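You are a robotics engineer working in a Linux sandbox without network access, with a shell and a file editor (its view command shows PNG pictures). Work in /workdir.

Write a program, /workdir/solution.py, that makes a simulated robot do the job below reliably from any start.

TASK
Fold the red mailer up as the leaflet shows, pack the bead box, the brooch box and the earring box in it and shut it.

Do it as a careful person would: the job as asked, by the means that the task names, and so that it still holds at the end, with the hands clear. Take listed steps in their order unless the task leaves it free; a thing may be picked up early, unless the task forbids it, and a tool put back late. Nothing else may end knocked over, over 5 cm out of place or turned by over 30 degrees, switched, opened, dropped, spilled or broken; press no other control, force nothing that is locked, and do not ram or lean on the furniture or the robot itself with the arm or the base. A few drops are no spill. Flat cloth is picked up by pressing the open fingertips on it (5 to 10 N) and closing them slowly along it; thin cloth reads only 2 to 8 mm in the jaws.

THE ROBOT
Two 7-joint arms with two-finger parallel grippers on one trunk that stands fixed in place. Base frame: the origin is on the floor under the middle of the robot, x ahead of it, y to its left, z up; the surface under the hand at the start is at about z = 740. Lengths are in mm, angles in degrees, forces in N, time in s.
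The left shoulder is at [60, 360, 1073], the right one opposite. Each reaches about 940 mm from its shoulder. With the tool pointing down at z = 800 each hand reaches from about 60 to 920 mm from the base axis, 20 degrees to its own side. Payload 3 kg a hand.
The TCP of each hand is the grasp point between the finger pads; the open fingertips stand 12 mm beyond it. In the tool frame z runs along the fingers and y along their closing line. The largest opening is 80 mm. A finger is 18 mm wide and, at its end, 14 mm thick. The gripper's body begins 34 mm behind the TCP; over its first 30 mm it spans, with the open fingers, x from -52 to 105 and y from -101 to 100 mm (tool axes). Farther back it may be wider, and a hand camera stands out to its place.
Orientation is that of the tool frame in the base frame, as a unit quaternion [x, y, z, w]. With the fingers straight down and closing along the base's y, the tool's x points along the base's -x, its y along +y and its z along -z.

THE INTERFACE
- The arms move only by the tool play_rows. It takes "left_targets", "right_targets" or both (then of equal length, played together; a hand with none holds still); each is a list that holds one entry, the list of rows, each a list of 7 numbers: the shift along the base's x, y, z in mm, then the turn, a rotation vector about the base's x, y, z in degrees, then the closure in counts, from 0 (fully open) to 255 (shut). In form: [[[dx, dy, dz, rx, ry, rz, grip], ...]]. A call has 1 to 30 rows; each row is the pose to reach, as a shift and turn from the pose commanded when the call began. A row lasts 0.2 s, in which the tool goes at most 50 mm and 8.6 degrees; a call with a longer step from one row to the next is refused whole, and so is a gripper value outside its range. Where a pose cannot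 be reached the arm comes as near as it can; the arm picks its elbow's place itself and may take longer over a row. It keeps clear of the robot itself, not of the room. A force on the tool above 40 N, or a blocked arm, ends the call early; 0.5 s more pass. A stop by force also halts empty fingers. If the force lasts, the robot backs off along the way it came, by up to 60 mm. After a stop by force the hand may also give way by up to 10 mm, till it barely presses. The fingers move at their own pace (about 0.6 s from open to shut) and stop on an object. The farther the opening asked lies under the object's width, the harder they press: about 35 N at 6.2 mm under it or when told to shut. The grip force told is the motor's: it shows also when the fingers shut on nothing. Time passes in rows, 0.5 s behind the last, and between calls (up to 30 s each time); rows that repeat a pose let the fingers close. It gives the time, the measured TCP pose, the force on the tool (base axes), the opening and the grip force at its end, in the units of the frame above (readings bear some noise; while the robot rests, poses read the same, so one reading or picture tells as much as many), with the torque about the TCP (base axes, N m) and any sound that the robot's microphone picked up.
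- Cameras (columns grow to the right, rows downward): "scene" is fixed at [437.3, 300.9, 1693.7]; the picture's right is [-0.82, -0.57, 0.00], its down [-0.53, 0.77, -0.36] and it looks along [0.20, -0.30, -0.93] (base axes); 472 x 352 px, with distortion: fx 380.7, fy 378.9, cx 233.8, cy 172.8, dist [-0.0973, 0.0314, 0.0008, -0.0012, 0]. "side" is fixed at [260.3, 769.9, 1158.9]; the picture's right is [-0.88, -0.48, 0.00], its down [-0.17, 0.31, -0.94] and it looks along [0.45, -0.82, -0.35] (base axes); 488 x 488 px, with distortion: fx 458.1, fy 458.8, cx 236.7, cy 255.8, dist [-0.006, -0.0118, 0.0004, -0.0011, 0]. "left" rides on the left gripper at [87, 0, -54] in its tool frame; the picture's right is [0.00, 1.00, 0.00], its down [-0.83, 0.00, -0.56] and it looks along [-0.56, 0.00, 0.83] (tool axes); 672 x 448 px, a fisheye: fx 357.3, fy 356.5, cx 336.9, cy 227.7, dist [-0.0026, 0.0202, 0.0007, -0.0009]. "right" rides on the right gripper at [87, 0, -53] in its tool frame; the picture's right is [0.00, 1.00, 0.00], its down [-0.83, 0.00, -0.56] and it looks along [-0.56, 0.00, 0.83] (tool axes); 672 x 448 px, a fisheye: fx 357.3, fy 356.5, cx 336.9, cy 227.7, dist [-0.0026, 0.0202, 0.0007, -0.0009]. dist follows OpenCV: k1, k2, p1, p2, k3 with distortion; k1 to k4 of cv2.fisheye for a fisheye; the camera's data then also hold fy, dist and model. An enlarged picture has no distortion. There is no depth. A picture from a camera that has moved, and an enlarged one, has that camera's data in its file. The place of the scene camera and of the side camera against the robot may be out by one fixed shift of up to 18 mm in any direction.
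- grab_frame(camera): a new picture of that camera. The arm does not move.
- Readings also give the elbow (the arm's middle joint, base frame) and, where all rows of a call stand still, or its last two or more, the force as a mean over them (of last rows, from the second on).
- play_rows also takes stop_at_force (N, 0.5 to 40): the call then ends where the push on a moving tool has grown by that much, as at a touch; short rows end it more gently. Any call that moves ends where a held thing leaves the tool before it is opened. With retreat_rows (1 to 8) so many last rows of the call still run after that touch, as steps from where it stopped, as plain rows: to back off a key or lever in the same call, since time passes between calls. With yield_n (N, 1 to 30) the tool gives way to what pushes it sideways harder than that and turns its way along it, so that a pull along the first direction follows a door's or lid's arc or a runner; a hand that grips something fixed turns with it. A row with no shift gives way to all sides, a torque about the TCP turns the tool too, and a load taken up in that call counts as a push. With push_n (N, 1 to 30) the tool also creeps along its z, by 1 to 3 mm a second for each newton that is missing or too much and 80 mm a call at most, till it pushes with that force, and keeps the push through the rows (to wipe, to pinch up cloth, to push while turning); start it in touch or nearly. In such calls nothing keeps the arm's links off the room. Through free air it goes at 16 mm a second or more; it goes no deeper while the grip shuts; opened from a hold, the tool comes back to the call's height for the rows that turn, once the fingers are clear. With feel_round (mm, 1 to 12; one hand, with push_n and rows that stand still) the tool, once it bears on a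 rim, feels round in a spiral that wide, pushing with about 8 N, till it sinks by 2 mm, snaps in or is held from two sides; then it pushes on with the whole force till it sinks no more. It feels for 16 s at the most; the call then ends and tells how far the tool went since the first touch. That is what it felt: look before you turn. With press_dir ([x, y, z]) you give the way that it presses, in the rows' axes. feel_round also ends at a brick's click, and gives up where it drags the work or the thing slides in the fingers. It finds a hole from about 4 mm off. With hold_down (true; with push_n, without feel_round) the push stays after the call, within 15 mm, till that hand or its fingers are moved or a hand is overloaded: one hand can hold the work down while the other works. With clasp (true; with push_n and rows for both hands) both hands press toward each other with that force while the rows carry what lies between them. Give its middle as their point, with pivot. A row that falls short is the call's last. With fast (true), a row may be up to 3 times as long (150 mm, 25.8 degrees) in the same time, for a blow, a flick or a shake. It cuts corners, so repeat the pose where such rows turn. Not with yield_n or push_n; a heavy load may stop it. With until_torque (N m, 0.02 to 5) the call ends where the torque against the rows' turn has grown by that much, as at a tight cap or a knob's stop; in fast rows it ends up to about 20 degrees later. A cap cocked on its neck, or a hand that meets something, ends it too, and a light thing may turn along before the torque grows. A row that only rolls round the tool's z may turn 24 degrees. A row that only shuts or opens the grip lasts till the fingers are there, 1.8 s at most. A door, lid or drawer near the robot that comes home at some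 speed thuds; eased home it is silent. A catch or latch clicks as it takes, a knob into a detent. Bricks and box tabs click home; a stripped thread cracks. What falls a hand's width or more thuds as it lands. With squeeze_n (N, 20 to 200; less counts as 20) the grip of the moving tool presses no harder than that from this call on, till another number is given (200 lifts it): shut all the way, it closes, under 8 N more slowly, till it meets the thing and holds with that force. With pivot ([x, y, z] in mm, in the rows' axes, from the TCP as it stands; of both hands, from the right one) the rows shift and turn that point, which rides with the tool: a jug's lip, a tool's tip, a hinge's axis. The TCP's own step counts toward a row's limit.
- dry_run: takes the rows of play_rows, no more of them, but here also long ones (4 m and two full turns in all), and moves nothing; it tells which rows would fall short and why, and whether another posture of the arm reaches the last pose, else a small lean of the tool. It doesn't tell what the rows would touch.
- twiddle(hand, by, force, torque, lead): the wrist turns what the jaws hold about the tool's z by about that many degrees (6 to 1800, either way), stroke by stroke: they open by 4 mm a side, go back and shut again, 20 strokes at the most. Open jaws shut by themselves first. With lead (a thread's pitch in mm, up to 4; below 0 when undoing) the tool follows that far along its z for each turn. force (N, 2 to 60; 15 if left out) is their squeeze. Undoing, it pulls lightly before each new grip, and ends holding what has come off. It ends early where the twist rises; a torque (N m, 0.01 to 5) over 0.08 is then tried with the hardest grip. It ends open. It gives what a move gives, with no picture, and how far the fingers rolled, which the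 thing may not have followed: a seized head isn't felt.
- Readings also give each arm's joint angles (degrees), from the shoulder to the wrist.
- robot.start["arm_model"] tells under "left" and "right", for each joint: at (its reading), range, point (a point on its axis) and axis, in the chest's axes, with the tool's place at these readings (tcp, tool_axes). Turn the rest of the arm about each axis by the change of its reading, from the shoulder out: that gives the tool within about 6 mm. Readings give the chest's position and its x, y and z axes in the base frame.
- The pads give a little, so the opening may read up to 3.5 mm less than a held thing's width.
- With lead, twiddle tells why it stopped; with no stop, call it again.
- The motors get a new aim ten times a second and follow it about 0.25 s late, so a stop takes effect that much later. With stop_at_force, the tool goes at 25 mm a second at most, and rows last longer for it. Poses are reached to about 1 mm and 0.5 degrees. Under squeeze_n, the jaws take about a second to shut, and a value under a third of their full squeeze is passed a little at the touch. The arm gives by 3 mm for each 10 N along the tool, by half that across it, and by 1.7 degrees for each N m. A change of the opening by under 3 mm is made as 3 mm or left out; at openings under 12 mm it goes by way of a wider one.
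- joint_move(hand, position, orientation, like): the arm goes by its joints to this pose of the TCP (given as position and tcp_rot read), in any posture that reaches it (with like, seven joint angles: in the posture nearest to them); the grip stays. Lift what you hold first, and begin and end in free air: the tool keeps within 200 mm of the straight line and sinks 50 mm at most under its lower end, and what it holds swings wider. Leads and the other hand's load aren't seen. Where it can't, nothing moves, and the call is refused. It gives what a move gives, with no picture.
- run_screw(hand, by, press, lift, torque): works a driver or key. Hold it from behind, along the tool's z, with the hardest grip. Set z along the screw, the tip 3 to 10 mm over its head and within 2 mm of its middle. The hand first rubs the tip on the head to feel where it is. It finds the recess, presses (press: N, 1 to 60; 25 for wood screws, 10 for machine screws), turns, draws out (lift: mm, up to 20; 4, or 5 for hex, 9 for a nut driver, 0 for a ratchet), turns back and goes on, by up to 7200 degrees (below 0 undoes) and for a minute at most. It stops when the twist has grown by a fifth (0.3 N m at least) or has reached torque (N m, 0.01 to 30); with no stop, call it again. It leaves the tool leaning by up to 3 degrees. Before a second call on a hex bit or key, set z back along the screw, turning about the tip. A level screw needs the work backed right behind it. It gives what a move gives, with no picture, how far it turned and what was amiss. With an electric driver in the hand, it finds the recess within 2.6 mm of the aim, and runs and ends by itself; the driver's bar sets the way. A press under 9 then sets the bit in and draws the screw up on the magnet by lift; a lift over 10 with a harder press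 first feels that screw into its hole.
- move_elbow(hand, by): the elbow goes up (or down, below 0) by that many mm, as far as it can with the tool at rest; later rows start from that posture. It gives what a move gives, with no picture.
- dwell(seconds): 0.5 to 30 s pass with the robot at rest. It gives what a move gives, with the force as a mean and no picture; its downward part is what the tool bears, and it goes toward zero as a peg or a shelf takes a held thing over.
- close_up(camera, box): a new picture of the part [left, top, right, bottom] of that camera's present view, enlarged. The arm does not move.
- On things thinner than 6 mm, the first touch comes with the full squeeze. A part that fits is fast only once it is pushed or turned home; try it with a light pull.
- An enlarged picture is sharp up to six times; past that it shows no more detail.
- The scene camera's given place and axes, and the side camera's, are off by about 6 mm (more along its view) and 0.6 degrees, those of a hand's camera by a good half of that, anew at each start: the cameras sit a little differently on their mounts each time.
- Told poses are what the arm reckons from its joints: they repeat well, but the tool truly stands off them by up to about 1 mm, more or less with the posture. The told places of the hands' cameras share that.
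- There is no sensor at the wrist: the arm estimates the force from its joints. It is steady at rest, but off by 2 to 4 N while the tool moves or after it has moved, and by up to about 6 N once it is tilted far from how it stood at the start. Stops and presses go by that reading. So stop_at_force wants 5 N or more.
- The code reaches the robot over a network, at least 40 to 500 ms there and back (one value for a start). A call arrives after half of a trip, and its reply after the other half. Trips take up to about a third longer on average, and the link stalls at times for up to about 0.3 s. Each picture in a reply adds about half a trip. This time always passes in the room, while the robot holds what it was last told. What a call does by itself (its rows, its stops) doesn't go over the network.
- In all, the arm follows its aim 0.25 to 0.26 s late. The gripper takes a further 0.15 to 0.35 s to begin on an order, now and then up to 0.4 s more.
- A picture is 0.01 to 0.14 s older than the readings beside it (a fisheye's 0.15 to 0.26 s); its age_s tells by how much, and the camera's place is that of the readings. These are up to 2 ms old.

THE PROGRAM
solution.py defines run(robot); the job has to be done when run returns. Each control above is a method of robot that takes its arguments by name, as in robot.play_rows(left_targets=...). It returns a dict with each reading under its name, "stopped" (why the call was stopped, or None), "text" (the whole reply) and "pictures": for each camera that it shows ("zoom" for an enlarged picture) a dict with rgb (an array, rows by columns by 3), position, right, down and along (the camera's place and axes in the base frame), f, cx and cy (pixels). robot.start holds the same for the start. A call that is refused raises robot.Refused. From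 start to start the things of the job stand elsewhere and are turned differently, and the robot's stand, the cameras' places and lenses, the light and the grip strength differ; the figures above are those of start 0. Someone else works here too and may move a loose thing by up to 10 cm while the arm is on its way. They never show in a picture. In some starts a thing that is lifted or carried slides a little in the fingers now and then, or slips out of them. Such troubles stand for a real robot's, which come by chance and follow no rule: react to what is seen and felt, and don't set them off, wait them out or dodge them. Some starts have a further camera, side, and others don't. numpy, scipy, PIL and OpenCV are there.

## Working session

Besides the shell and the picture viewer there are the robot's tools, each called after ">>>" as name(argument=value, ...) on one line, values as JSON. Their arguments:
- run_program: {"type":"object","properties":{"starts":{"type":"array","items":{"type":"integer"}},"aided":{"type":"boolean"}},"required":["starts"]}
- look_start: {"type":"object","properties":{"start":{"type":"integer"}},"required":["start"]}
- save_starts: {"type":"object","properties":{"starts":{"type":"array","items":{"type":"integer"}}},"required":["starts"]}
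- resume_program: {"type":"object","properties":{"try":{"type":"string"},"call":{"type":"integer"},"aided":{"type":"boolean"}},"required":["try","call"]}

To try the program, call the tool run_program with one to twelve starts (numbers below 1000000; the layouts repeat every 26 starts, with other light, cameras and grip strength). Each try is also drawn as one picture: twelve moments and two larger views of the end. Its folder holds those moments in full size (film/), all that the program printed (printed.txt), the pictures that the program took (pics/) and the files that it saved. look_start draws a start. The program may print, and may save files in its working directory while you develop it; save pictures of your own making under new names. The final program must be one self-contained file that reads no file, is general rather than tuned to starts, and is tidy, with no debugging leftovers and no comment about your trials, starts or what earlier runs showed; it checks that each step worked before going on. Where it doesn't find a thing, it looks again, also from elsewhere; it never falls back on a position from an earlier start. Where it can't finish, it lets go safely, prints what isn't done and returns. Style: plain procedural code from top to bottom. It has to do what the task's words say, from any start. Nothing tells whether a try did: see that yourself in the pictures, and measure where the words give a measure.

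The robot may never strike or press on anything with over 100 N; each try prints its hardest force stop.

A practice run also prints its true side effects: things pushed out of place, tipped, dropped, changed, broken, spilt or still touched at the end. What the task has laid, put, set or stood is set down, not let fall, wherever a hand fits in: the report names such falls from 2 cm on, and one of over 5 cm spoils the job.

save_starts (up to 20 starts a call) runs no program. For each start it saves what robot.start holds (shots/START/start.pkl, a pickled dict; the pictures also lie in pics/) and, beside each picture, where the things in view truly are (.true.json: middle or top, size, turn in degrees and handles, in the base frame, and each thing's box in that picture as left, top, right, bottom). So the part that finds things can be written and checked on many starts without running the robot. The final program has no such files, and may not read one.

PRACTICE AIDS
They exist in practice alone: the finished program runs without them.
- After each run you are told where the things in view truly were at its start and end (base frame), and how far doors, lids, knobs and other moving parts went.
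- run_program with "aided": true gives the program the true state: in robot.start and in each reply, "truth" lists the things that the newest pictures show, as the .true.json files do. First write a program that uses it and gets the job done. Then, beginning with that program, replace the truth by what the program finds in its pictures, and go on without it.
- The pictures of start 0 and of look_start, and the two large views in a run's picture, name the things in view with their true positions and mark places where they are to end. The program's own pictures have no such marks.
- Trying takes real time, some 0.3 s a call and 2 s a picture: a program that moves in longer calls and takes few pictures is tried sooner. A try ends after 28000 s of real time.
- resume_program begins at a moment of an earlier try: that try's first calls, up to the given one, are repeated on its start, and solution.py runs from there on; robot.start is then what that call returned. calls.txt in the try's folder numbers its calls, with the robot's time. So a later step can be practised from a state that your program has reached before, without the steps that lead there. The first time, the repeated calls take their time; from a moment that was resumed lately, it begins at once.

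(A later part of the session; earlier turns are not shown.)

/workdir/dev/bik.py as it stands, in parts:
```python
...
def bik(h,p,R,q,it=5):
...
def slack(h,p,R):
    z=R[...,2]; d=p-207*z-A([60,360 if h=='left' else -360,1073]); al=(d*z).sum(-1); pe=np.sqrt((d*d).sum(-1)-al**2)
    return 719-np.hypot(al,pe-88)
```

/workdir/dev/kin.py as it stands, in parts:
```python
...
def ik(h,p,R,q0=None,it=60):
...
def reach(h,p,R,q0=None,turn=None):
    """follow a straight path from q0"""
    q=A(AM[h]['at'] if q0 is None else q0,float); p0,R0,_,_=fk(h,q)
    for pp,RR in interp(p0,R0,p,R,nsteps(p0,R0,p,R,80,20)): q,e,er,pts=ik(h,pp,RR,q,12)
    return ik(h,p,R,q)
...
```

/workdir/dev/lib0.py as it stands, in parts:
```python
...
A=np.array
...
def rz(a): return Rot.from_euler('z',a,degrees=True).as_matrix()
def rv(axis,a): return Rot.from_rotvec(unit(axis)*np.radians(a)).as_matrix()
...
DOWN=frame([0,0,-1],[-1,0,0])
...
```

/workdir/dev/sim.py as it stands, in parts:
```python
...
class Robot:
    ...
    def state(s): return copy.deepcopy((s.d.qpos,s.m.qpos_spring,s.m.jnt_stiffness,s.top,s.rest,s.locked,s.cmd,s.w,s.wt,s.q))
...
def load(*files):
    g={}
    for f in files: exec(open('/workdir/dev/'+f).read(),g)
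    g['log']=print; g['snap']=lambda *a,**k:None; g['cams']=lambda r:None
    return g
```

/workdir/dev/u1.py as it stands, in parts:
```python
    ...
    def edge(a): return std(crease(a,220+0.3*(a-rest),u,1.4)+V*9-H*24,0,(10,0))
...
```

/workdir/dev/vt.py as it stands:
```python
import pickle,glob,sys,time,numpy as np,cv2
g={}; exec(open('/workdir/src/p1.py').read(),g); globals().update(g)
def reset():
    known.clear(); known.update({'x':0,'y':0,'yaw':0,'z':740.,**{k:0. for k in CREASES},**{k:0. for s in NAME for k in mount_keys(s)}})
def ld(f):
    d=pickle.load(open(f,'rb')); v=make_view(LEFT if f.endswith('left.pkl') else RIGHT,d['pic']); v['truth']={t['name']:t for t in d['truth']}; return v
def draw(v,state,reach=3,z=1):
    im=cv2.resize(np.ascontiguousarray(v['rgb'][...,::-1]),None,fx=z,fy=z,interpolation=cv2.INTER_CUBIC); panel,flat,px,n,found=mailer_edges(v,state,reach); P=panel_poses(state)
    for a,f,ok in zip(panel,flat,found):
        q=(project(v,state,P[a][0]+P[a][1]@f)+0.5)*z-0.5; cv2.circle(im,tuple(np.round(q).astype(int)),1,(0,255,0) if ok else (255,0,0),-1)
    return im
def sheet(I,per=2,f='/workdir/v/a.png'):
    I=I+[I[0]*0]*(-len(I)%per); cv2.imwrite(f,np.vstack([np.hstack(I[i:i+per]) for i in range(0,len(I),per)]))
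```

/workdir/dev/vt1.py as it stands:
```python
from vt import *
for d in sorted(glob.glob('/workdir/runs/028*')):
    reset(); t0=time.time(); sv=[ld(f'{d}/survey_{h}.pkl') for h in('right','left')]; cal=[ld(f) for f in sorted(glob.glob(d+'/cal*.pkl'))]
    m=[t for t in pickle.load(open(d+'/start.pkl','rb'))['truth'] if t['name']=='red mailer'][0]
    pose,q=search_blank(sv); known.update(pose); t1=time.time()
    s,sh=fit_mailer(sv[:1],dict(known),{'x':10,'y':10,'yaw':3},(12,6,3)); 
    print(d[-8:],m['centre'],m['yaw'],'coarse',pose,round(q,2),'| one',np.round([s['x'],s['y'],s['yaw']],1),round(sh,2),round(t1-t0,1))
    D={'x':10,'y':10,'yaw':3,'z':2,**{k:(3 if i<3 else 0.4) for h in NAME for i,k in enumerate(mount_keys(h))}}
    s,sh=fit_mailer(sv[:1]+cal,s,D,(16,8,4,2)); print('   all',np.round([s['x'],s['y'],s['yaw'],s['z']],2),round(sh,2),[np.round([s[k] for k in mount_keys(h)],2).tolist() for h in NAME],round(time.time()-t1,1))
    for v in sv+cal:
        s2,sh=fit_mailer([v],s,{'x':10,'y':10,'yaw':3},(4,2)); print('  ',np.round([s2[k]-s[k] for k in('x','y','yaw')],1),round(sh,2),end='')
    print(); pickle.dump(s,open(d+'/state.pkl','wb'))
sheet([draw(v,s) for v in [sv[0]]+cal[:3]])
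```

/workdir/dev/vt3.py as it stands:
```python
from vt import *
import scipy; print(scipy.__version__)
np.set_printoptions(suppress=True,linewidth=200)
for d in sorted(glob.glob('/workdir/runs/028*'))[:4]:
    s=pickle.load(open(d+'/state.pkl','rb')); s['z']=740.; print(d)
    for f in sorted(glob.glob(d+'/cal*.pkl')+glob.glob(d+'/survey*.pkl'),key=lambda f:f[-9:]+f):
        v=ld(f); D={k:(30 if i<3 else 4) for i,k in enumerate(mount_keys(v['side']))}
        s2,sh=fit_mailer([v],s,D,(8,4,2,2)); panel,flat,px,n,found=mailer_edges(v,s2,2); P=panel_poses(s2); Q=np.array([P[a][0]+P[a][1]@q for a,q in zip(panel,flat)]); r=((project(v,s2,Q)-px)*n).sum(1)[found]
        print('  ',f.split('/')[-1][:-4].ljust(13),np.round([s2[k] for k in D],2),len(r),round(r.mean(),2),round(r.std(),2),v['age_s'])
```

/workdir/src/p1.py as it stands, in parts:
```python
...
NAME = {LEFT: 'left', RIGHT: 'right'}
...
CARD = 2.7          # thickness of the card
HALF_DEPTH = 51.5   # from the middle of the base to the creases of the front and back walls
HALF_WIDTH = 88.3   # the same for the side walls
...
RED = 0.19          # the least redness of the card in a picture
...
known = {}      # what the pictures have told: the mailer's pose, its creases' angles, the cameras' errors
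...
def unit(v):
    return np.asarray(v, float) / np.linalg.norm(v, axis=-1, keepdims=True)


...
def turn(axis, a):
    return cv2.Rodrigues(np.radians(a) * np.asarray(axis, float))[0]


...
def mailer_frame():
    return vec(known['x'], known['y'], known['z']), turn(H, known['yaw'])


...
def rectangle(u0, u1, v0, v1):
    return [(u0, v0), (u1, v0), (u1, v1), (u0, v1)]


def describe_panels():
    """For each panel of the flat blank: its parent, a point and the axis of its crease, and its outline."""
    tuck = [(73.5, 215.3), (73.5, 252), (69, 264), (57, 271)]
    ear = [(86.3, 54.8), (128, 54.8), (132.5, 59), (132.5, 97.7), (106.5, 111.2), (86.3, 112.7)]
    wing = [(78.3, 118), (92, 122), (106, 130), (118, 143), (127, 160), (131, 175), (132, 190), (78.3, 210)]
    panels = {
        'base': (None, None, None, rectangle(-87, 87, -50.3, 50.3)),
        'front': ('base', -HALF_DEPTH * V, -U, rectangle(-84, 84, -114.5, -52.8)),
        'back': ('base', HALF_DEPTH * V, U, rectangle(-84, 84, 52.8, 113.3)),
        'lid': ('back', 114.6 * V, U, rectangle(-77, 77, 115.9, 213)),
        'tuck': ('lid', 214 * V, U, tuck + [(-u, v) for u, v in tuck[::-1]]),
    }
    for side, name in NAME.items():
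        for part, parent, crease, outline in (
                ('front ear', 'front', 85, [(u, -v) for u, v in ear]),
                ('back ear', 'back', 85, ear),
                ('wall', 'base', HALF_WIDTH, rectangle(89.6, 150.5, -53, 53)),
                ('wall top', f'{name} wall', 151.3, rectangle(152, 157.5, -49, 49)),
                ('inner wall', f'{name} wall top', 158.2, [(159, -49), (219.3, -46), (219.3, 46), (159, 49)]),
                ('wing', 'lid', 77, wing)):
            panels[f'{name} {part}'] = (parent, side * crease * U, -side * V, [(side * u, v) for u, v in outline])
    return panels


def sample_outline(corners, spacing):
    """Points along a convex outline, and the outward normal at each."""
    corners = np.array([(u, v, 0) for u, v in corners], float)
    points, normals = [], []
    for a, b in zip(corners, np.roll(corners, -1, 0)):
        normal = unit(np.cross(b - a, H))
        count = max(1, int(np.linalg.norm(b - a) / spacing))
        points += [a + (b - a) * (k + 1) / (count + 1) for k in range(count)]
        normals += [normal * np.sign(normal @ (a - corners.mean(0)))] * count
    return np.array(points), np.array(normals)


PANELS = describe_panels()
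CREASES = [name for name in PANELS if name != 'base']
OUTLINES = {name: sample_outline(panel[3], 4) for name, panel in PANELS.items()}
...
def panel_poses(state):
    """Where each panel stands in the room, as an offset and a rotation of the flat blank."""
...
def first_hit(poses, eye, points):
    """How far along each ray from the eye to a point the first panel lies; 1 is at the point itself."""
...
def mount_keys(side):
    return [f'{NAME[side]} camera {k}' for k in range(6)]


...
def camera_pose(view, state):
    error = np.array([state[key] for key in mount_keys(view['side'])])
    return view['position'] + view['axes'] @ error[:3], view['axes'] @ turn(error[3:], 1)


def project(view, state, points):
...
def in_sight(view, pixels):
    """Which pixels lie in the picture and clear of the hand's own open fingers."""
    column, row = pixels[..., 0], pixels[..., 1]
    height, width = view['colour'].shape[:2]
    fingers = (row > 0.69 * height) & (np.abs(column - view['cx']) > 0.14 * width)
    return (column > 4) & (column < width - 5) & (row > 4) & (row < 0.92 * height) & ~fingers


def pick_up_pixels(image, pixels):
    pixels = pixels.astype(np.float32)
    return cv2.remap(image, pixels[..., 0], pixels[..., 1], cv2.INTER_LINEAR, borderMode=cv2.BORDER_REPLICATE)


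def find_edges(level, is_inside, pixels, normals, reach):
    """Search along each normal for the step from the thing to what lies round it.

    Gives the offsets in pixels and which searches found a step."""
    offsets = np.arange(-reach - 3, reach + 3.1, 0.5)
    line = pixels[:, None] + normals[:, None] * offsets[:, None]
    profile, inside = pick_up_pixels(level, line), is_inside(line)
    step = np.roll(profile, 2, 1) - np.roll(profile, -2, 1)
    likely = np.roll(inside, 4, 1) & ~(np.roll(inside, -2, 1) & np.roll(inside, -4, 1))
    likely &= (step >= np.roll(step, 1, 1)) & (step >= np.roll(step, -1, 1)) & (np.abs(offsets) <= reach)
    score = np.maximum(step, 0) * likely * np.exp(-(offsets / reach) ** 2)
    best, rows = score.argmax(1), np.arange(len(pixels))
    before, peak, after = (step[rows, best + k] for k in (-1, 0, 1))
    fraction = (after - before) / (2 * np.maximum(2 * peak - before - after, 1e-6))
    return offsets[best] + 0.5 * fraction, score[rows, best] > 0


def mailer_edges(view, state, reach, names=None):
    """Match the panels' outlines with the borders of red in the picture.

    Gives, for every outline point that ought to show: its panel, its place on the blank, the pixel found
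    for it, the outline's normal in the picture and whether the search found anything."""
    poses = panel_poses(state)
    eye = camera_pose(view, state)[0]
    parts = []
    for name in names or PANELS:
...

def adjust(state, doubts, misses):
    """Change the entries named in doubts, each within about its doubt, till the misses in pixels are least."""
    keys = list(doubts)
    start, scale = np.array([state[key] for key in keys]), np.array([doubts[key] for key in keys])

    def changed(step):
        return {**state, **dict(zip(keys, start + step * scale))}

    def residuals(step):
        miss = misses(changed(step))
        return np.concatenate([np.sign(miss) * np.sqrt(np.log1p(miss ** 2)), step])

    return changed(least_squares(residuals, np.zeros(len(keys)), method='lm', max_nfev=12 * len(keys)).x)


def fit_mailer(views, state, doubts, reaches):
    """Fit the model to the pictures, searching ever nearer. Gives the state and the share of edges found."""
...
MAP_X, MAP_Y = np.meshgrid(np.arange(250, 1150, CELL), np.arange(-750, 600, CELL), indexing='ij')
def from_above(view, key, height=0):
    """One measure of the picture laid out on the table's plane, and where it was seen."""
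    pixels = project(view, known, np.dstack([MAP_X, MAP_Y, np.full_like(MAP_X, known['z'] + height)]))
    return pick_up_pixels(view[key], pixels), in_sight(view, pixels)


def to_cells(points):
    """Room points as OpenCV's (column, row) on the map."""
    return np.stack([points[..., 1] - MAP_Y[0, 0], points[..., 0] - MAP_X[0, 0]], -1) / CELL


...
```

```bash
cd /workdir/dev; cat > vt4.py <<'E'
from vt import *
np.set_printoptions(suppress=True,linewidth=200)
acc={}; im=[]
Y,X=np.meshgrid(np.arange(285,-130,-0.5),np.arange(-10,235,0.5),indexing='ij'); tot=np.zeros(X.shape+(3,)); cnt=np.zeros(X.shape)
for d in sorted(glob.glob('/workdir/runs/028*')):
    s=pickle.load(open(d+'/state.pkl','rb')); s['z']=740.
    for f in sorted(glob.glob(d+'/cal*.pkl')):
        v=ld(f); D={k:(30 if i<3 else 4) for i,k in enumerate(mount_keys(v['side']))}
        s2,sh=fit_mailer([v],s,D,(8,4,2,2)); panel,flat,px,n,found=mailer_edges(v,s2,3); P=panel_poses(s2)
        for a,q,p,nn,ok in zip(panel,flat,px,n,found):
            if not ok: continue
            pts,nr=OUTLINES[a]; i=np.linalg.norm(pts[:,:2]-q[:2],axis=1).argmin(); Q=P[a][0]+P[a][1]@q
            p0=project(v,s2,Q); k=(project(v,s2,Q+P[a][1]@nr[i])-p0)@nn
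            acc.setdefault((a.replace('left ','').replace('right ',''),round(abs(q[0]),1),round(q[1],1)),[]).append((p-p0)@nn/k)
        known.update(s2); o,ax=mailer_frame()
        for sg in(1,-1):
            pp=project(v,s2,o+np.dstack([X*sg,Y,X*0+CARD])@ax.T); ok=in_sight(v,pp); tot+=pick_up_pixels(np.float32(v['rgb']),pp)*ok[...,None]; cnt+=ok
last=None
for k,r in sorted(acc.items(),key=lambda kv:(kv[0][0],np.arctan2(kv[0][2]-np.mean([p[1] for p in PANELS[kv[0][0] if kv[0][0] in PANELS else 'right '+kv[0][0]][3]]),kv[0][1]-np.mean([p[0] for p in PANELS[kv[0][0] if kv[0][0] in PANELS else 'right '+kv[0][0]][3]])))):
    if len(r)<8: continue
    if k[0]!=last: print('\n'+k[0],end=': '); last=k[0]
    print(f'({k[1]:.0f},{k[2]:.0f}){np.median(r):+.1f}',end=' ')
I=np.uint8(tot/np.maximum(cnt,1)[...,None])[...,::-1]; I=cv2.resize(I,None,fx=1.5,fy=1.5,interpolation=cv2.INTER_CUBIC)
for n,p in PANELS.items():
    if not n.startswith('left'): cv2.polylines(I,[np.int32([(((u+10)*2+0.5)*1.5*8-4,((285-w)*2+0.5)*1.5*8-4) for u,w in p[3]])],True,(255,255,0),1,cv2.LINE_AA,3)
cv2.imwrite('/workdir/v/a.png',I)
E
python3 vt4.py
```

```text
back ear: (90,55)-0.6 (130,57)-0.2 (132,63)+0.1 (132,67)+0.1 (132,71)+0.1 (132,74)+0.1 (132,78)+0.0 (132,82)+0.0 (132,86)+0.0 (132,90)+0.0 (132,94)+0.0 (129,99)-0.5 (126,101)-0.3 (123,103)-0.1 (120,104)+0.0 (116,106)+0.2 (113,108)+0.4 (110,110)+0.5 (103,111)+0.2 (100,112)+0.2 (96,112)+0.1 (93,112)+0.1 (90,112)+0.0 
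front: (18,-114)+0.0 (22,-114)+0.0 (25,-114)+0.1 (29,-114)+0.1 (33,-114)+0.0 (37,-114)+0.1 (41,-114)+0.1 (45,-114)+0.0 (49,-114)+0.0 (53,-114)+0.0 (57,-114)+0.0 (61,-114)+0.0 (64,-114)+0.0 (68,-114)+0.0 (72,-114)-0.0 (76,-114)+0.0 (80,-114)-0.1 
front ear: (90,-112)-0.3 (93,-112)-0.2 (96,-112)-0.2 (100,-112)-0.2 (103,-111)-0.1 (110,-110)+0.2 (113,-108)+0.0 (116,-106)-0.1 (120,-104)-0.2 (123,-103)-0.4 (126,-101)-0.6 (129,-99)-0.9 (132,-94)-0.1 (132,-90)-0.0 (132,-86)+0.0 (132,-82)-0.0 (132,-78)-0.0 (132,-74)-0.0 (132,-71)-0.0 (132,-67)-0.0 (132,-63)-0.0 
inner wall: (163,-49)-0.3 (166,-49)-0.3 (170,-48)-0.2 (174,-48)-0.2 (178,-48)-0.2 (182,-48)-0.2 (185,-48)-0.2 (189,-48)-0.2 (193,-47)-0.2 (197,-47)-0.2 (200,-47)-0.2 (204,-47)-0.2 (208,-47)-0.1 (212,-46)-0.2 (216,-46)-0.1 (219,-42)+0.1 (219,-38)+0.2 (219,-34)+0.1 (219,-31)+0.1 (219,-27)+0.1 (219,-23)+0.1 (219,-19)+0.0 (219,-15)+0.1 (219,-12)+0.3 (219,-8)+1.0 (219,-4)+0.7 (219,0)+0.6 (219,4)+0.6 (219,8)+1.0 (219,12)+0.3 (219,15)+0.1 (219,19)+0.2 (219,23)+0.1 (219,27)+0.2 (219,31)+0.2 (219,34)+0.2 (219,38)+0.2 (219,42)+0.1 (216,46)-0.1 (212,46)-0.1 (208,47)-0.1 (204,47)-0.1 (200,47)-0.1 (197,47)-0.0 (193,47)-0.0 (189,48)-0.1 (185,48)-0.0 (182,48)-0.0 (178,48)-0.1 (174,48)-0.1 (170,48)-0.1 (166,49)-0.1 (163,49)-0.2 
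lid: (77,209)+1.2 (73,213)+2.4 
tuck: (74,219)-0.9 (74,223)-0.8 (74,226)-0.9 (74,230)-0.8 (74,234)-0.8 (74,237)-0.7 (74,241)-0.7 (74,245)-0.7 (74,248)-0.9 (72,255)-0.7 (71,258)-0.4 (70,261)-0.8 (66,266)-0.1 (63,268)+0.3 (60,269)+0.5 (53,271)+0.8 (49,271)+1.2 (45,271)+1.3 (41,271)+1.1 (37,271)+1.1 (33,271)+1.2 (30,271)+1.2 (26,271)+1.2 (22,271)+1.2 (18,271)+1.1 (14,271)+1.1 (10,271)+1.0 (6,271)+1.0 (2,271)+1.2 
wall: (132,-53)-0.3 (135,-53)-0.0 (139,-53)+0.1 (143,-53)-0.0 (147,-53)-0.0 (150,-49)+1.9 (150,49)+1.9 (147,53)+0.2 (143,53)+0.3 (139,53)+0.2 (135,53)+0.2 (132,53)-0.1 
wall top: (155,-49)-0.2 (155,49)-0.2 
wing: (82,119)+0.3 (85,120)+0.8 (89,121)+1.1 (95,124)+1.1 (98,125)+1.0 (100,127)+0.9 (103,128)+0.6 (108,133)+0.4 (111,135)+0.7 (113,138)+0.8 (116,140)+0.7 (120,146)+1.5 (122,150)+2.1 (123,153)+2.6 (125,157)+3.1 (128,164)+3.1 (129,168)+2.3 (130,171)+1.3 (131,179)+0.0 (132,182)-0.2 (132,186)-0.4 (128,191)-0.9 (125,193)-0.8 (121,194)-0.8 (118,195)-0.9 (114,197)-1.0 (110,198)-1.0 (107,199)-1.1 (103,201)-1.0 (100,202)-1.1 (96,203)-1.2 (93,205)-1.3 (89,206)-1.5 (86,207)-1.5 (82,209)-1.6 
```

View /workdir/v/a.png

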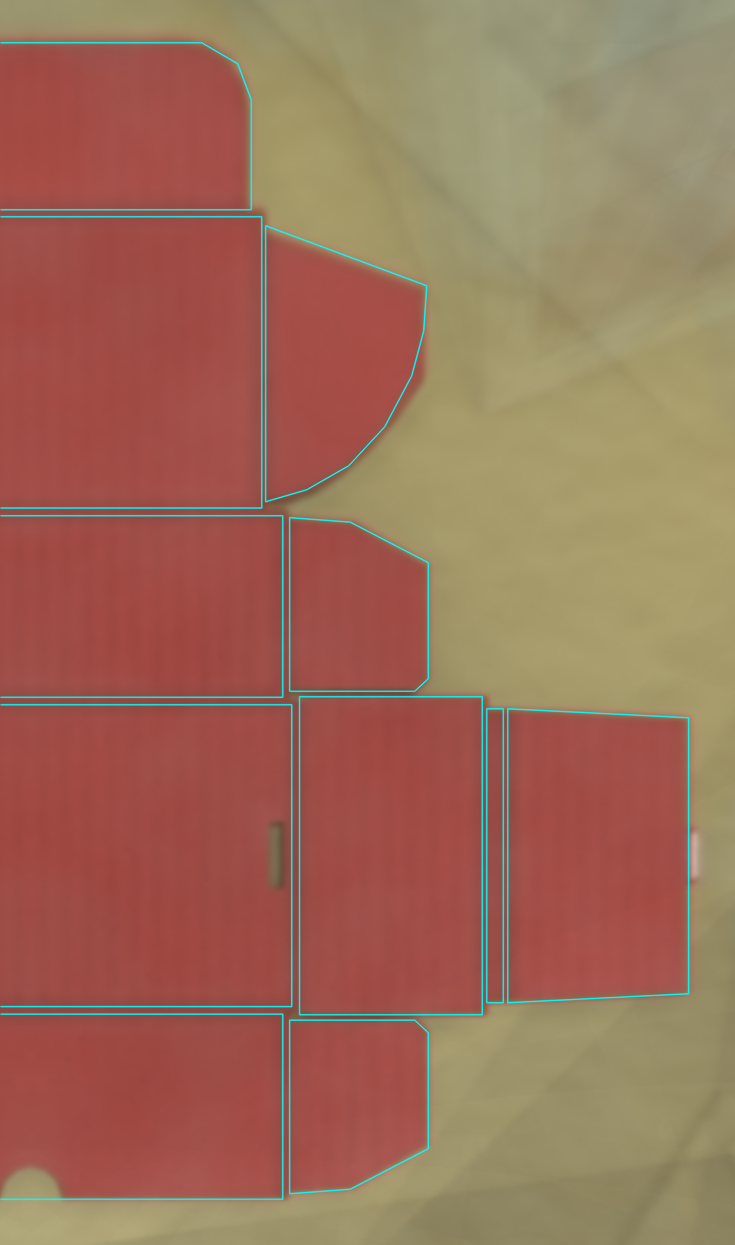

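```bash
cd /workdir/src; python3 - <<'E'
s=open('p1.py').read()
a=s.index('def describe_panels'); b=s.index('def sample_outline')
s=s[:a]+'''def describe_panels():
    """For each panel of the flat blank: its parent, a point and the axis of its crease, and its outline."""
    tuck = [(72.7, 214), (72.7, 249.5), (69.3, 261), (61.5, 269.2), (50, 272.2)]
    ear = [(85, 55.2), (128, 55.2), (132.5, 59), (132.5, 97), (106.5, 111.3), (85, 112.6)]
    wing = [(77, 117.5), (92.5, 121), (106.4, 129.6), (118.7, 142.4), (131, 160), (131.3, 189.3), (77, 208.8)]
    panels = {
        'base': (None, None, None, rectangle(-HALF_WIDTH, HALF_WIDTH, -HALF_DEPTH, HALF_DEPTH)),
        'front': ('base', -HALF_DEPTH * V, -U, rectangle(-85, 85, -114.5, -HALF_DEPTH)),
        'back': ('base', HALF_DEPTH * V, U, rectangle(-85, 85, HALF_DEPTH, 114.6)),
        'lid': ('back', 114.6 * V, U, rectangle(-77, 77, 114.6, 214)),
        'tuck': ('lid', 214 * V, U, tuck + [(-u, v) for u, v in tuck[::-1]]),
    }
    for side, name in NAME.items():
        for part, parent, outline in (
                ('front ear', 'front', [(u, -v) for u, v in ear]),
                ('back ear', 'back', ear),
                ('wall', 'base', rectangle(HALF_WIDTH, 151.3, -53, 53)),
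                ('wall top', f'{name} wall', rectangle(151.3, 158.2, -48.8, 48.8)),
                ('inner wall', f'{name} wall top', [(158.2, -48.8), (219.4, -45.9), (219.4, 45.9), (158.2, 48.8)]),
                ('wing', 'lid', wing)):
            panels[f'{name} {part}'] = (parent, side * outline[0][0] * U, -side * V,
                                        [(side * u, v) for u, v in outline])
    return panels


'''+s[b:]
s=s.replace('''PANELS = describe_panels()
''','''def on_crease(name, points):
    """Which points of a panel's outline lie on a crease; the others lie on a cut edge."""
    lines = [panel[1:3] for other, panel in PANELS.items() if other != 'base' and name in (other, panel[0])]
    return np.any([np.abs((points - point) @ np.cross(axis, H)) < 0.1 for point, axis in lines], axis=0)


PANELS = describe_panels()
''')
a=s.index('def mailer_edges'); b=s.index('def adjust')
s=s[:a]+'''def outline_in_view(name, pose, eye):
    """A panel's outline as it shows from the eye: its points on the blank and in the room, the way outward
    across the line of sight, and the width that the card's brown core shows at each."""
    offset, axes = pose
    flat, outward = OUTLINES[name]
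    rays = unit(flat - (eye - offset) @ axes)
    across = unit(np.cross(np.cross(H, outward), rays))
    across *= np.sign((across * outward).sum(1, keepdims=True))
    rounded = on_crease(name, flat)
    face = flat - H * np.sign(rays[:, 2:]) * CARD / 2
    flat = np.where(rounded[:, None], flat + across * CARD / 2, face)
    core = -CARD * (outward * rays).sum(1) * ~rounded
    notch = (name == 'front') & (np.abs(flat[:, 0]) < 14) & ~rounded
    use = (np.abs(rays[:, 2]) > 0.1) & ~notch
    columns = (np.full(len(flat), name), flat, offset + flat @ axes.T, offset + (face - outward) @ axes.T,
               across @ axes.T, np.cross(H, outward) @ axes.T, core)
    return [column[use] for column in columns]


def mailer_edges(view, state, reach, names=PANELS):
    """Match the panels' outlines with the borders of red in the picture.

    Gives, for every outline point that ought to show: its panel, its place on the blank, the pixel found
    for it, the outline's normal in the picture and whether the search found anything."""
    poses = panel_poses(state)
    eye = camera_pose(view, state)[0]
    parts = [outline_in_view(name, poses[name], eye) for name in names]
    panel, flat, points, inner, across, along, core = (np.concatenate(column) for column in zip(*parts))
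    distance = np.linalg.norm(points - eye, axis=1)
    across = across * distance[:, None] / view['f']
    pixels = project(view, state, points)
    normals = unit(project(view, state, points + along) - pixels)[:, ::-1] * [1, -1]
    normals *= np.sign((normals * (project(view, state, points + across) - pixels)).sum(1, keepdims=True))
    unhidden = first_hit(poses, eye, inner) > 1 - 1.5 / distance
    skyline = np.all([np.isinf(first_hit(poses, eye, points + k * across)) for k in (2.5, 6)], axis=0)
    use = unhidden & (skyline | (core > 2 * distance / view['f'])) & in_sight(view, pixels)
    offsets, found = find_edges(view['red level'], view['redness'] - RED, pixels[use], normals[use], reach)
    return panel[use], flat[use], pixels[use] + normals[use] * offsets[:, None], normals[use], found


'''+s[b:]
s=s.replace('''def find_edges(level, is_inside, pixels, normals, reach):
    """Search along each normal for the step from the thing to what lies round it.

    Gives the offsets in pixels and which searches found a step."""
''','''def find_edges(level, belongs, pixels, normals, reach):
    """Search along each normal for the fall in level where the picture belongs stops being positive.

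    Gives the offsets in pixels and which searches found such a place."""
    if not len(pixels):
        return np.zeros(0), np.zeros(0, bool)
''').replace("pick_up_pixels(level, line), is_inside(line)","pick_up_pixels(level, line), pick_up_pixels(belongs, line) > 0")
open('p1.py','w').write(s)
E
cd ../dev; sed -i "s/'z':2,/'z':0.01,/; s/(3 if i<3 else 0.4)/(3,3,6,0.4,0.4,0.4)[i]/" vt1.py; python3 vt1.py | sed 's/np.float64//g' | grep -v coarse; python3 vt3.py | sed -n 2,17p
```

```text
   all [ 615.24 -138.05  -35.11  740.  ] 0.97 [[0.04, 1.71, 5.33, 0.0, 0.2, 0.15], [-2.35, 2.32, -0.2, 0.14, 0.03, -0.16]] 4.1
   [-0.  -0.1 -0. ] 0.94   [ 3.  -2.8  0.1] 0.94   [ 2.3 -2.6  0.1] 0.93   [-0.2  0.1  0. ] 0.93   [ 0.8 -0.1  0.1] 0.94   [-0.3  0.2 -0. ] 0.94   [-0.1  0.3 -0. ] 0.93
   all [ 619.38 -256.88  -82.03  740.  ] 0.98 [[-0.48, 2.62, -4.47, 0.18, -0.13, -0.58], [-4.07, -3.45, 5.52, -0.07, -0.07, 0.02]] 2.1
   [ 0.4 -0.1  0. ] 0.94   [ 1.9  0.6 -0. ] 0.9   [ 0.1  0.2 -0. ] 0.94   [-0.1 -0.1  0. ] 0.93   [-0.2  0.1  0. ] 0.93   [-0.1 -0.   0. ] 0.94   [-0.1 -0.1 -0. ] 0.93
   all [ 680.06 -243.18 -120.77  740.  ] 0.98 [[0.27, -5.8, -1.92, 0.22, -0.07, -0.03], [2.25, 2.24, -5.78, 0.25, 0.53, -0.04]] 2.7
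   [ 0.1 -0.  -0. ] 0.93   [-0.9  0.1  0.1] 0.89   [ 0.6 -0.2  0. ] 0.94   [-0.1  0.1  0. ] 0.94   [-0.9  0.4  0.1] 0.94   [ 0.3 -0.1  0. ] 0.93   [-0.2 -0.2 -0. ] 0.94
   all [ 508.84 -101.1  -126.97  740.  ] 0.99 [[-2.61, -2.57, -1.4, -0.27, 0.12, -0.05], [1.58, -0.0, -12.88, -0.14, 0.03, 0.01]] 2.7
   [ 0.3  0.4 -0. ] 0.94   [-1.7  0.1 -0.1] 0.94   [-0.6 -0.4  0. ] 0.94   [-0.1  0.1  0. ] 0.94   [ 0.1 -0.6  0. ] 0.93   [-0.1 -0.1 -0. ] 0.94   [ 0.4  0.4 -0. ] 0.94
   all [ 650.93 -262.71 -107.09  740.  ] 0.99 [[0.75, 0.1, -0.85, -0.19, 0.03, -0.01], [-1.85, -2.33, 3.01, 0.11, 0.02, -0.13]] 3.4
   [-0. -0. -0.] 0.94   [ 1.6  0.5 -0. ] 0.91   [-0.1  0.6 -0. ] 0.94   [-0.   0.1  0.1] 0.93   [-0.2 -1.   0. ] 0.94   [ 0.1 -0.1  0. ] 0.93   [ 0.   0.1 -0.1] 0.94
   all [ 627.13 -218.04 -134.49  740.  ] 0.97 [[4.36, 2.72, 5.04, 0.13, -0.61, 0.2], [1.88, 1.75, -4.36, -0.61, 0.09, 0.28]] 4.2
   [-0.3 -0.   0. ] 0.93   [-0.6 -3.  -0. ] 0.92   [ 1.8  0.5 -0.1] 0.91   [ 0.1 -0.3  0. ] 0.92   [-0.   0.8  0. ] 0.9   [-0.1 -0.3  0. ] 0.92   [-0.3 -0.1  0. ] 0.93
/workdir/runs/028_start10
   cal0_left     [1.64 0.69 3.3  0.14 0.21 0.25] 306 -0.03 0.24 0.197
   cal1_left     [ 0.3   1.34  4.91 -0.06  0.05  0.18] 306 -0.05 0.26 0.185
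   survey_left   [3.61 1.58 2.19 0.18 0.21 0.29] 347 -0.03 0.26 0.204
   cal0_right    [-2.44  3.35 -0.15  0.26  0.05 -0.15] 314 -0.0 0.21 0.181
   cal1_right    [-3.63  2.56 -0.05  0.14  0.18 -0.14] 304 -0.01 0.21 0.197
   cal2_right    [-0.7   2.02 -0.14  0.14 -0.22 -0.22] 301 0.0 0.24 0.206
   survey_right  [-2.4   1.57  0.32  0.06  0.06 -0.15] 336 -0.01 0.21 0.208
/workdir/runs/028_start12
   cal0_left     [-0.62  2.48 -4.54  0.17 -0.14 -0.59] 332 -0.02 0.22 0.23
   cal1_left     [-0.36  3.67 -4.23  0.31 -0.13 -0.59] 301 -0.0 0.2 0.233
   survey_left   [ 0.39  3.27 -7.69  0.43 -0.13 -0.59] 251 0.01 0.27 0.223
   cal0_right    [-4.36 -3.28  5.43 -0.05 -0.03  0.06] 293 -0.03 0.2 0.226
   cal1_right    [-3.89 -4.38  5.51 -0.23 -0.1   0.01] 327 -0.05 0.23 0.223
   cal2_right    [-3.36 -3.37  5.64 -0.08 -0.18 -0.05] 295 -0.01 0.23 0.211
   survey_right  [-3.54 -4.5   5.55 -0.16 -0.12  0.02] 366 -0.02 0.21 0.194
```

```bash
cd /workdir/dev; cat > vt5.py <<'E'
from vt import *
I=[]
for d in sorted(glob.glob('/workdir/runs/028*')):
    known.update(pickle.load(open(d+'/state.pkl','rb'))); im=np.zeros(MAP_X.shape+(3,),np.float32); n=np.zeros(MAP_X.shape)
    for h in('right','left'):
        c,seen=from_above(ld(f'{d}/survey_{h}.pkl'),'colour'); im+=c*seen[...,None]; n+=seen
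    im=np.uint8(im/np.maximum(n,1)[...,None])[...,::-1].copy()
    for c,yaw in(((570,-200),-95),):
        for p in PANELS.values(): cv2.polylines(im,[np.int32(to_cells(np.array(p[3])@turn(H,yaw)[:2,:2].T+c))],True,(0,255,255))
    im=im[::-1,::-1].copy(); cv2.putText(im,d[-2:],(3,16),0,0.6,(0,255,255),2); I.append(im)
sheet(I,3)
E
python3 vt5.py
```

```text
(no output)
```

View /workdir/v/a.png

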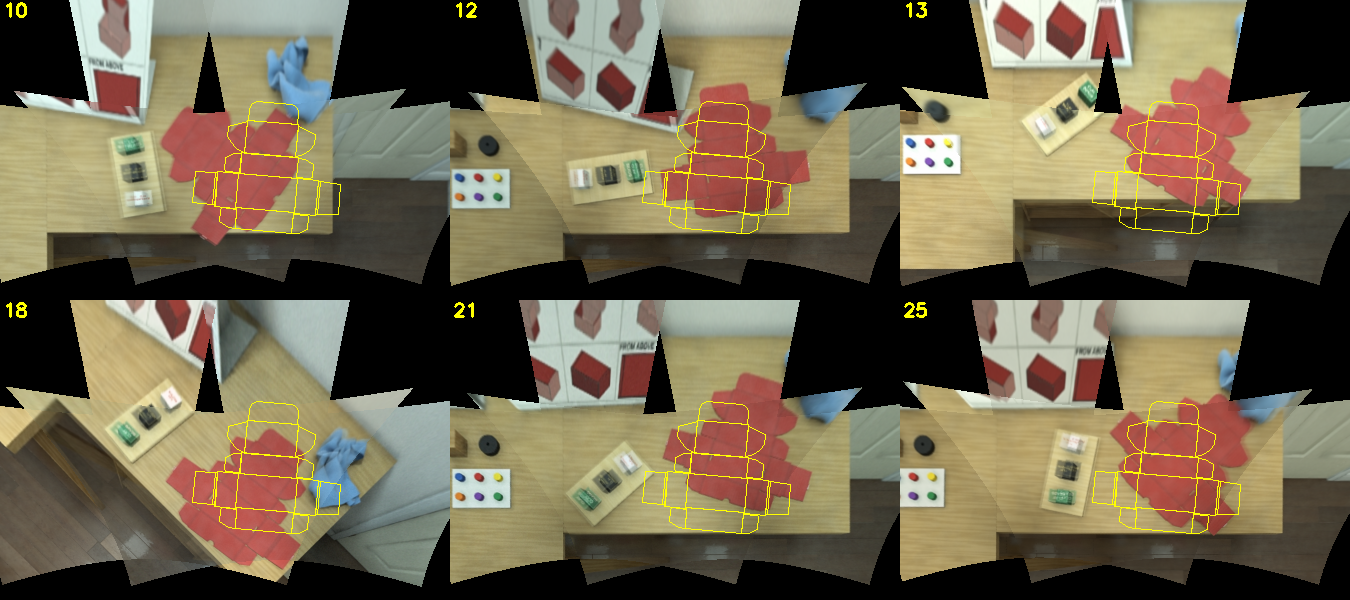

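```bash
cd /workdir/dev; cat > scan.py <<'E'
from bik import *
import sys
REC=pickle.load(open('rec.pkl','rb'))
X=np.arange(490,660,20); Y=np.arange(-70,-290,-20); YAW=A([-86,-91,-96,-101,-106])
G=A([(x,y,a) for a in YAW for x in X for y in Y],float); Q=A([rz(a) for a in G[:,2]]); C=np.c_[G[:,:2],G[:,0]*0+740]
q={h:np.tile(AM[h]['at'],(len(G),1)).astype(float) for h in('left','right')}; last={}; first={}; crit={}
for i,(st,h,p,R) in enumerate(REC):
    if st in('lift',): continue
    if h in last and np.linalg.norm(p-last[h][0])<14 and np.abs(R-last[h][1]).max()<0.1: continue
    P=C+Q@p; RR=Q@R; q[h],e,er,pts=bik(h,P,RR,q[h],6 if h in last else 40); last[h]=(p,R)
    sl=slack(h,P,RR); bad=((e>4)|(er>2.5)); far=sl<6
    for j in np.flatnonzero(bad|far):
        lim=A(AM[h]['range']); jj=np.minimum(q[h][j]-lim[:,0],lim[:,1]-q[h][j]).argmin()+1
        k=(st,h,'r' if far[j] else f'q{jj}'); first.setdefault(j,{}).setdefault(k,0); first[j][k]+=1; crit.setdefault(k,{}).setdefault(i,0); crit[k][i]+=1
L={k:chr((97 if k[2]=='r' else 65)+sum((kk[2]=='r')==(k[2]=='r') for kk in list(crit)[:n])) for n,k in enumerate(crit)}
for k,c in crit.items():
    i=max(c,key=c.get); _,h,p,R=REC[i]; print(L[k],k,c[i],'tip',np.round(p+12*R[:,2]).astype(int).tolist(),'z',np.round(R[:,2],2).tolist())
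ch=A([(''.join(L[k] for k in first.get(j,{}))[:2] or '.').ljust(2) for j in range(len(G))]).reshape(len(YAW),len(X),len(Y))
print(YAW,Y)
for i in range(len(X))[::-1]: print(X[i],'|'.join(''.join(ch[a,i]) for a in range(len(YAW))))
E
python3 scan.py
```

```text
A ('carry', 'left', 'q6') 29 tip [-35, -97, 73] z [0.31, 0.5, -0.81]
B ('back', 'left', 'q6') 47 tip [-35, -73, 35] z [0.31, 0.5, -0.81]
a ('back', 'left', 'r') 110 tip [-35, 43, 141] z [0.31, -0.22, -0.93]
b ('back', 'right', 'r') 3 tip [212, 152, 37] z [-0.62, -0.0, -0.79]
C ('back', 'left', 'q5') 1 tip [-35, -73, 35] z [0.31, 0.5, -0.81]
D ('over', 'left', 'q7') 5 tip [-127, -39, 140] z [0.51, 0.19, -0.84]
E ('over', 'left', 'q6') 2 tip [-133, -36, 140] z [0.52, 0.17, -0.84]
F ('over', 'left', 'q2') 2 tip [-155, -20, 140] z [0.56, 0.09, -0.82]
G ('over', 'left', 'q5') 1 tip [-160, -16, 140] z [0.58, 0.08, -0.81]
c ('over', 'right', 'r') 117 tip [15, 236, 203] z [-0.17, 0.0, -0.98]
H ('over', 'right', 'q4') 14 tip [30, -128, 108] z [-0.21, 0.09, -0.97]
I ('ears', 'left', 'q2') 2 tip [-182, 0, 40] z [0.61, 0.0, -0.79]
d ('ears', 'left', 'r') 1 tip [-155, 29, 14] z [0.77, -0.0, -0.64]
J ('wall1', 'left', 'q2') 2 tip [-151, -2, 75] z [0.91, 0.0, -0.41]
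K ('wall1', 'right', 'q4') 1 tip [214, -30, 218] z [-0.91, -0.0, -0.42]
L ('wall-1', 'left', 'q2') 2 tip [-260, -21, 193] z [0.12, -0.0, -0.99]
e ('wall-1', 'left', 'r') 9 tip [-68, -14, 46] z [0.0, 0.0, -1.0]
M ('pack', 'left', 'q2') 2 tip [-225, -16, 190] z [-0.04, 0.0, -1.0]
f ('pack', 'left', 'r') 89 tip [-44, -4, 138] z [-0.26, 0.0, -0.97]
N ('tuck', 'left', 'q2') 2 tip [-261, -18, 228] z [0.0, 0.0, -1.0]
g ('tuck', 'left', 'r') 33 tip [-120, 95, 128] z [0.99, 0.0, -0.1]
O ('tuck', 'left', 'q5') 49 tip [-46, 38, 169] z [0.82, 0.56, -0.1]
P ('tuck', 'right', 'q4') 26 tip [90, -122, 154] z [-0.41, 0.0, -0.91]
Q ('shut', 'left', 'q2') 2 tip [-248, -16, 192] z [0.14, 0.0, -0.99]
[ -86  -91  -96 -101 -106] [ -70  -90 -110 -130 -150 -170 -190 -210 -230 -250 -270]
650 c c c c c cfacacababab|c c c c c acacacacacac|c c c c acacacacacacac|c c c acacacacacacacac|cgacacacacacacacacacac
630 c c c c c c cfcfacacac|c c c c c c c acacacac|Bcc c c c acacacacacac|c c c c acaca afafafae|c c . agagagagafafafae
610 c c c c c c c cff afaf|c c c c c c . . afafaf|c c c . . . . a afafaf|B B . . . . a a afafaf|. . . . . a a agafafaf
590 c c c . . . . . fOfOaf|c . . . . . . . f afaf|B B . . . . . . a afaf|B B C . . . . a a afaf|. . . . . . a a a afaf
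570 . . . B . . O O O fOfO|A . . . . . . . . f af|B . . . . . . . . f af|B B . . . . . . . afaf|B B B B . . . . a a af
550 . . . . . O O O O O fO|B . . . . . . . . . f |ABAB. . . . . . . . f |ABABB . . . . . . . af|B B B B . . . . . a af
530 . . . . O O O O O O O |B B . . . . . . . O O |ABABAB. . . . . . . . |ABABABB . . . . . . . |ABABB B . . . . . . a 
510 D D . O O BOBDO O O O |B . . . . . . . O O O |B B B B . . . . . . . |ABABABABA . . . . . . |ABABABABB P P P P P P 
490 D D DFO O BOO O O HOHO|B B . . . . O BDHOHOHO|B B B . . P P P HPHPHP|ABABABABABP P P HPHPHP|ABABABABABP P P HPHPHP
```

```bash
cd /workdir/dev; cat > vt6.py <<'E'
from vt import *
F=['028_start10/far_be','028_start13/far_ea','028_start21/far_br','028_start12/near_br','028_start25/near_ea','028_start18/near_be']
I=[]
for f in F:
    v=ld(f'/workdir/runs/{f}_left.pkl'); w=np.uint8(np.clip(v['warmth']*600+100,0,255)); 
    I+=[cv2.resize(x,(448,299),interpolation=cv2.INTER_AREA) for x in(v['rgb'][...,::-1],np.dstack([w]*3))]
sheet([np.vstack(I[i:i+2]) for i in range(0,12,2)],3)
E
python3 vt6.py
```

```text
(no output)
```

View /workdir/v/a.png

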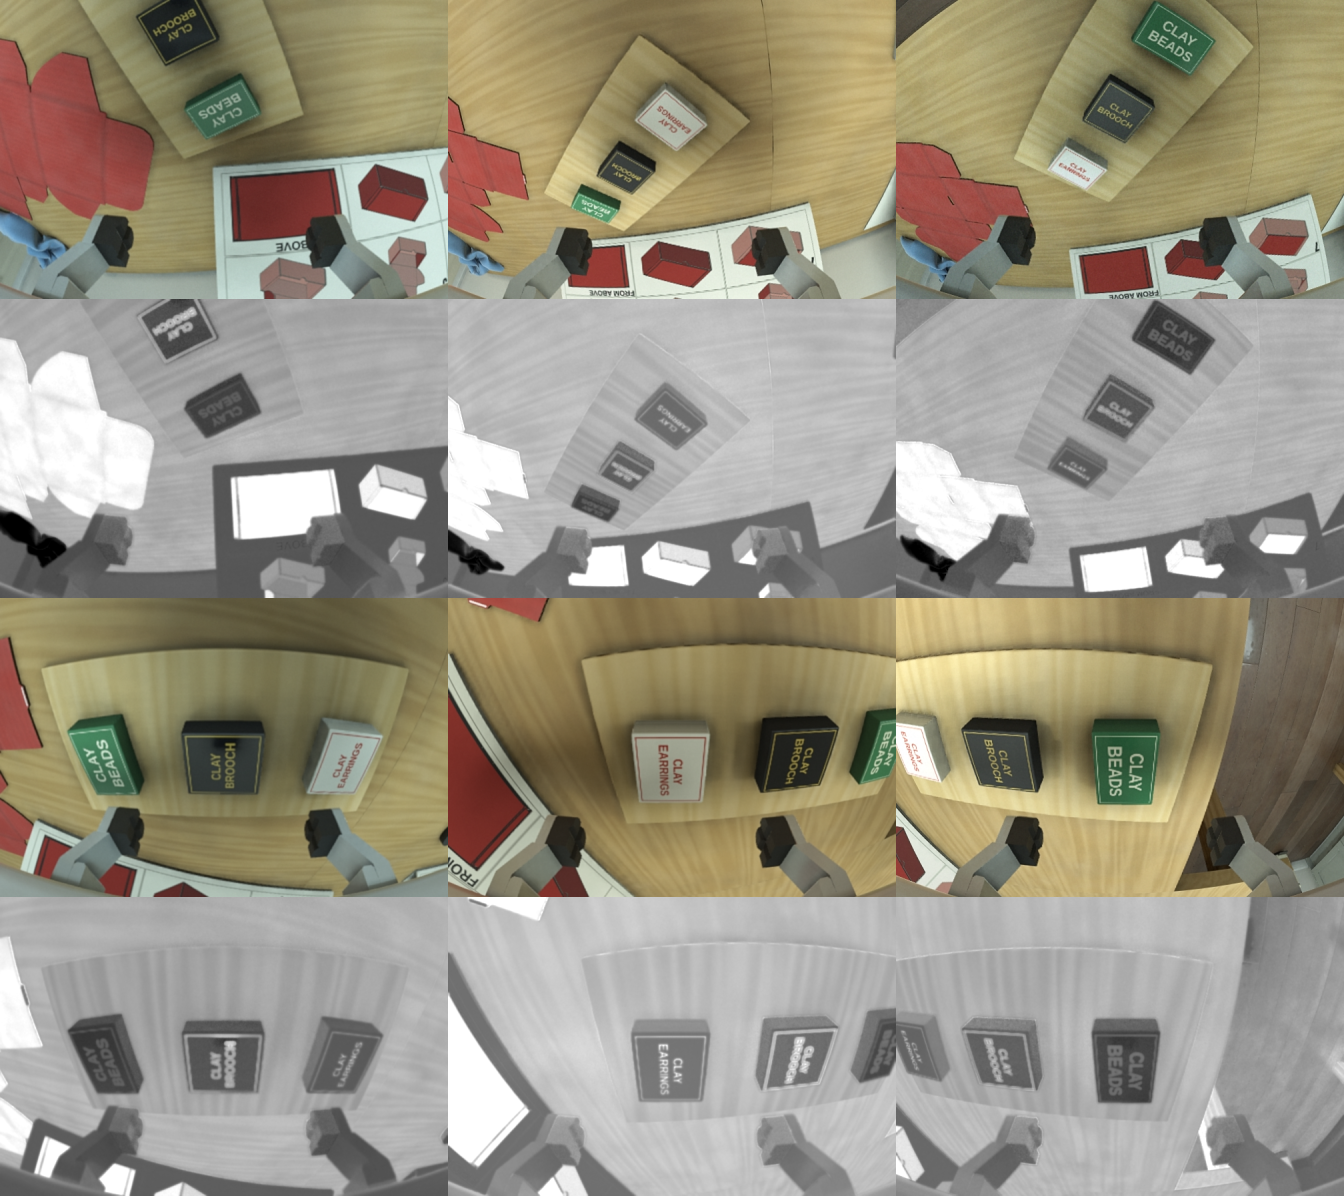

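```bash
cd /workdir/dev; cat > t6.py <<'E'
from bik import *
for h,p in(('left',[540,-100,800]),('left',[640,250,800]),('right',[580,-170,900])):
    for sg in(1,-1):
        q=reach(h,A(p,float),DOWN)[0]; o=[]
        for r in range(0,271,15):
            q,e,er,_=ik(h,A(p,float),rz(sg*r)@DOWN,q,25); o.append((sg*r,int(q[6]),round(er)))
        print(h,p,o[::3])
for lam in(0,15,20,25,30):
    print(lam,[round(float(slack('left',A([846,38,761.])-(rz(a)@rv([0,1,0],-lam)@DOWN)[:,2]*0,rz(a)@rv([0,1,0],-lam)@DOWN))) for a in(-22,-48,42)])
E
python3 t6.py; grep -h "  ! " /workdir/runs/0[12]*/log.txt | cut -c1-230 | sed 's/[0-9.]\+/N/g' | sort | uniq -c | sort -rn | head -20
```

```text
left [540, -100, 800] [(0, 51, 0), (45, 88, 0), (90, 114, 0), (135, 117, 25), (180, 117, 70), (225, 117, 115), (270, 117, 160)]
left [540, -100, 800] [(0, 51, 0), (-45, 11, 0), (-90, -28, 0), (-135, -70, 0), (-180, -112, 0), (-225, -154, 0), (-270, -195, 0)]
left [640, 250, 800] [(0, 13, 0), (45, 52, 0), (90, 88, 0), (135, 114, 0), (180, 117, 30), (225, 117, 75), (270, 117, 120)]
left [640, 250, 800] [(0, 13, 0), (-45, -25, 0), (-90, -64, 0), (-135, -105, 0), (-180, -145, 0), (-225, -183, 0), (-270, -207, 9)]
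right [580, -170, 900] [(0, 21, 0), (45, -21, 0), (90, -65, 0), (135, -108, 0), (180, -151, 0), (225, -190, 0), (270, -207, 1)]
right [580, -170, 900] [(0, 21, 0), (-45, 64, 0), (-90, 105, 0), (-135, 116, 0), (-180, 117, 37), (-225, 117, 82), (-270, 117, 127)]
0 [-50, -50, -50]
15 [-4, -9, -31]
20 [8, 2, -26]
25 [18, 12, -22]
30 [26, 20, -18]
     17   ! N stopped in row N (right hand): the force on the tool passed its limit at N N (the readings are from after the stop); the commanded pose is now the measured one
     12   ! off left N
      9   ! N left hand out of reach, approached as far as the arm can: row N (row N: the arm is stretched; short by N mm and N degrees)
      6   ! off right N
      3   ! N stopped in row N (right hand): the held thing left the tool; the commanded pose is now the measured one
      2   ! N left hand out of reach, approached as far as the arm can: row N (row N: the arm would meet the other arm; short by N mm and N degrees)
      1   ! N stopped in row N (left hand): the held thing left the tool; the commanded pose is now the measured one
      1   ! N heard: click stopped in row N (right hand): the held thing left the tool; the commanded pose is now the measured one
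      1   ! N heard: click
```

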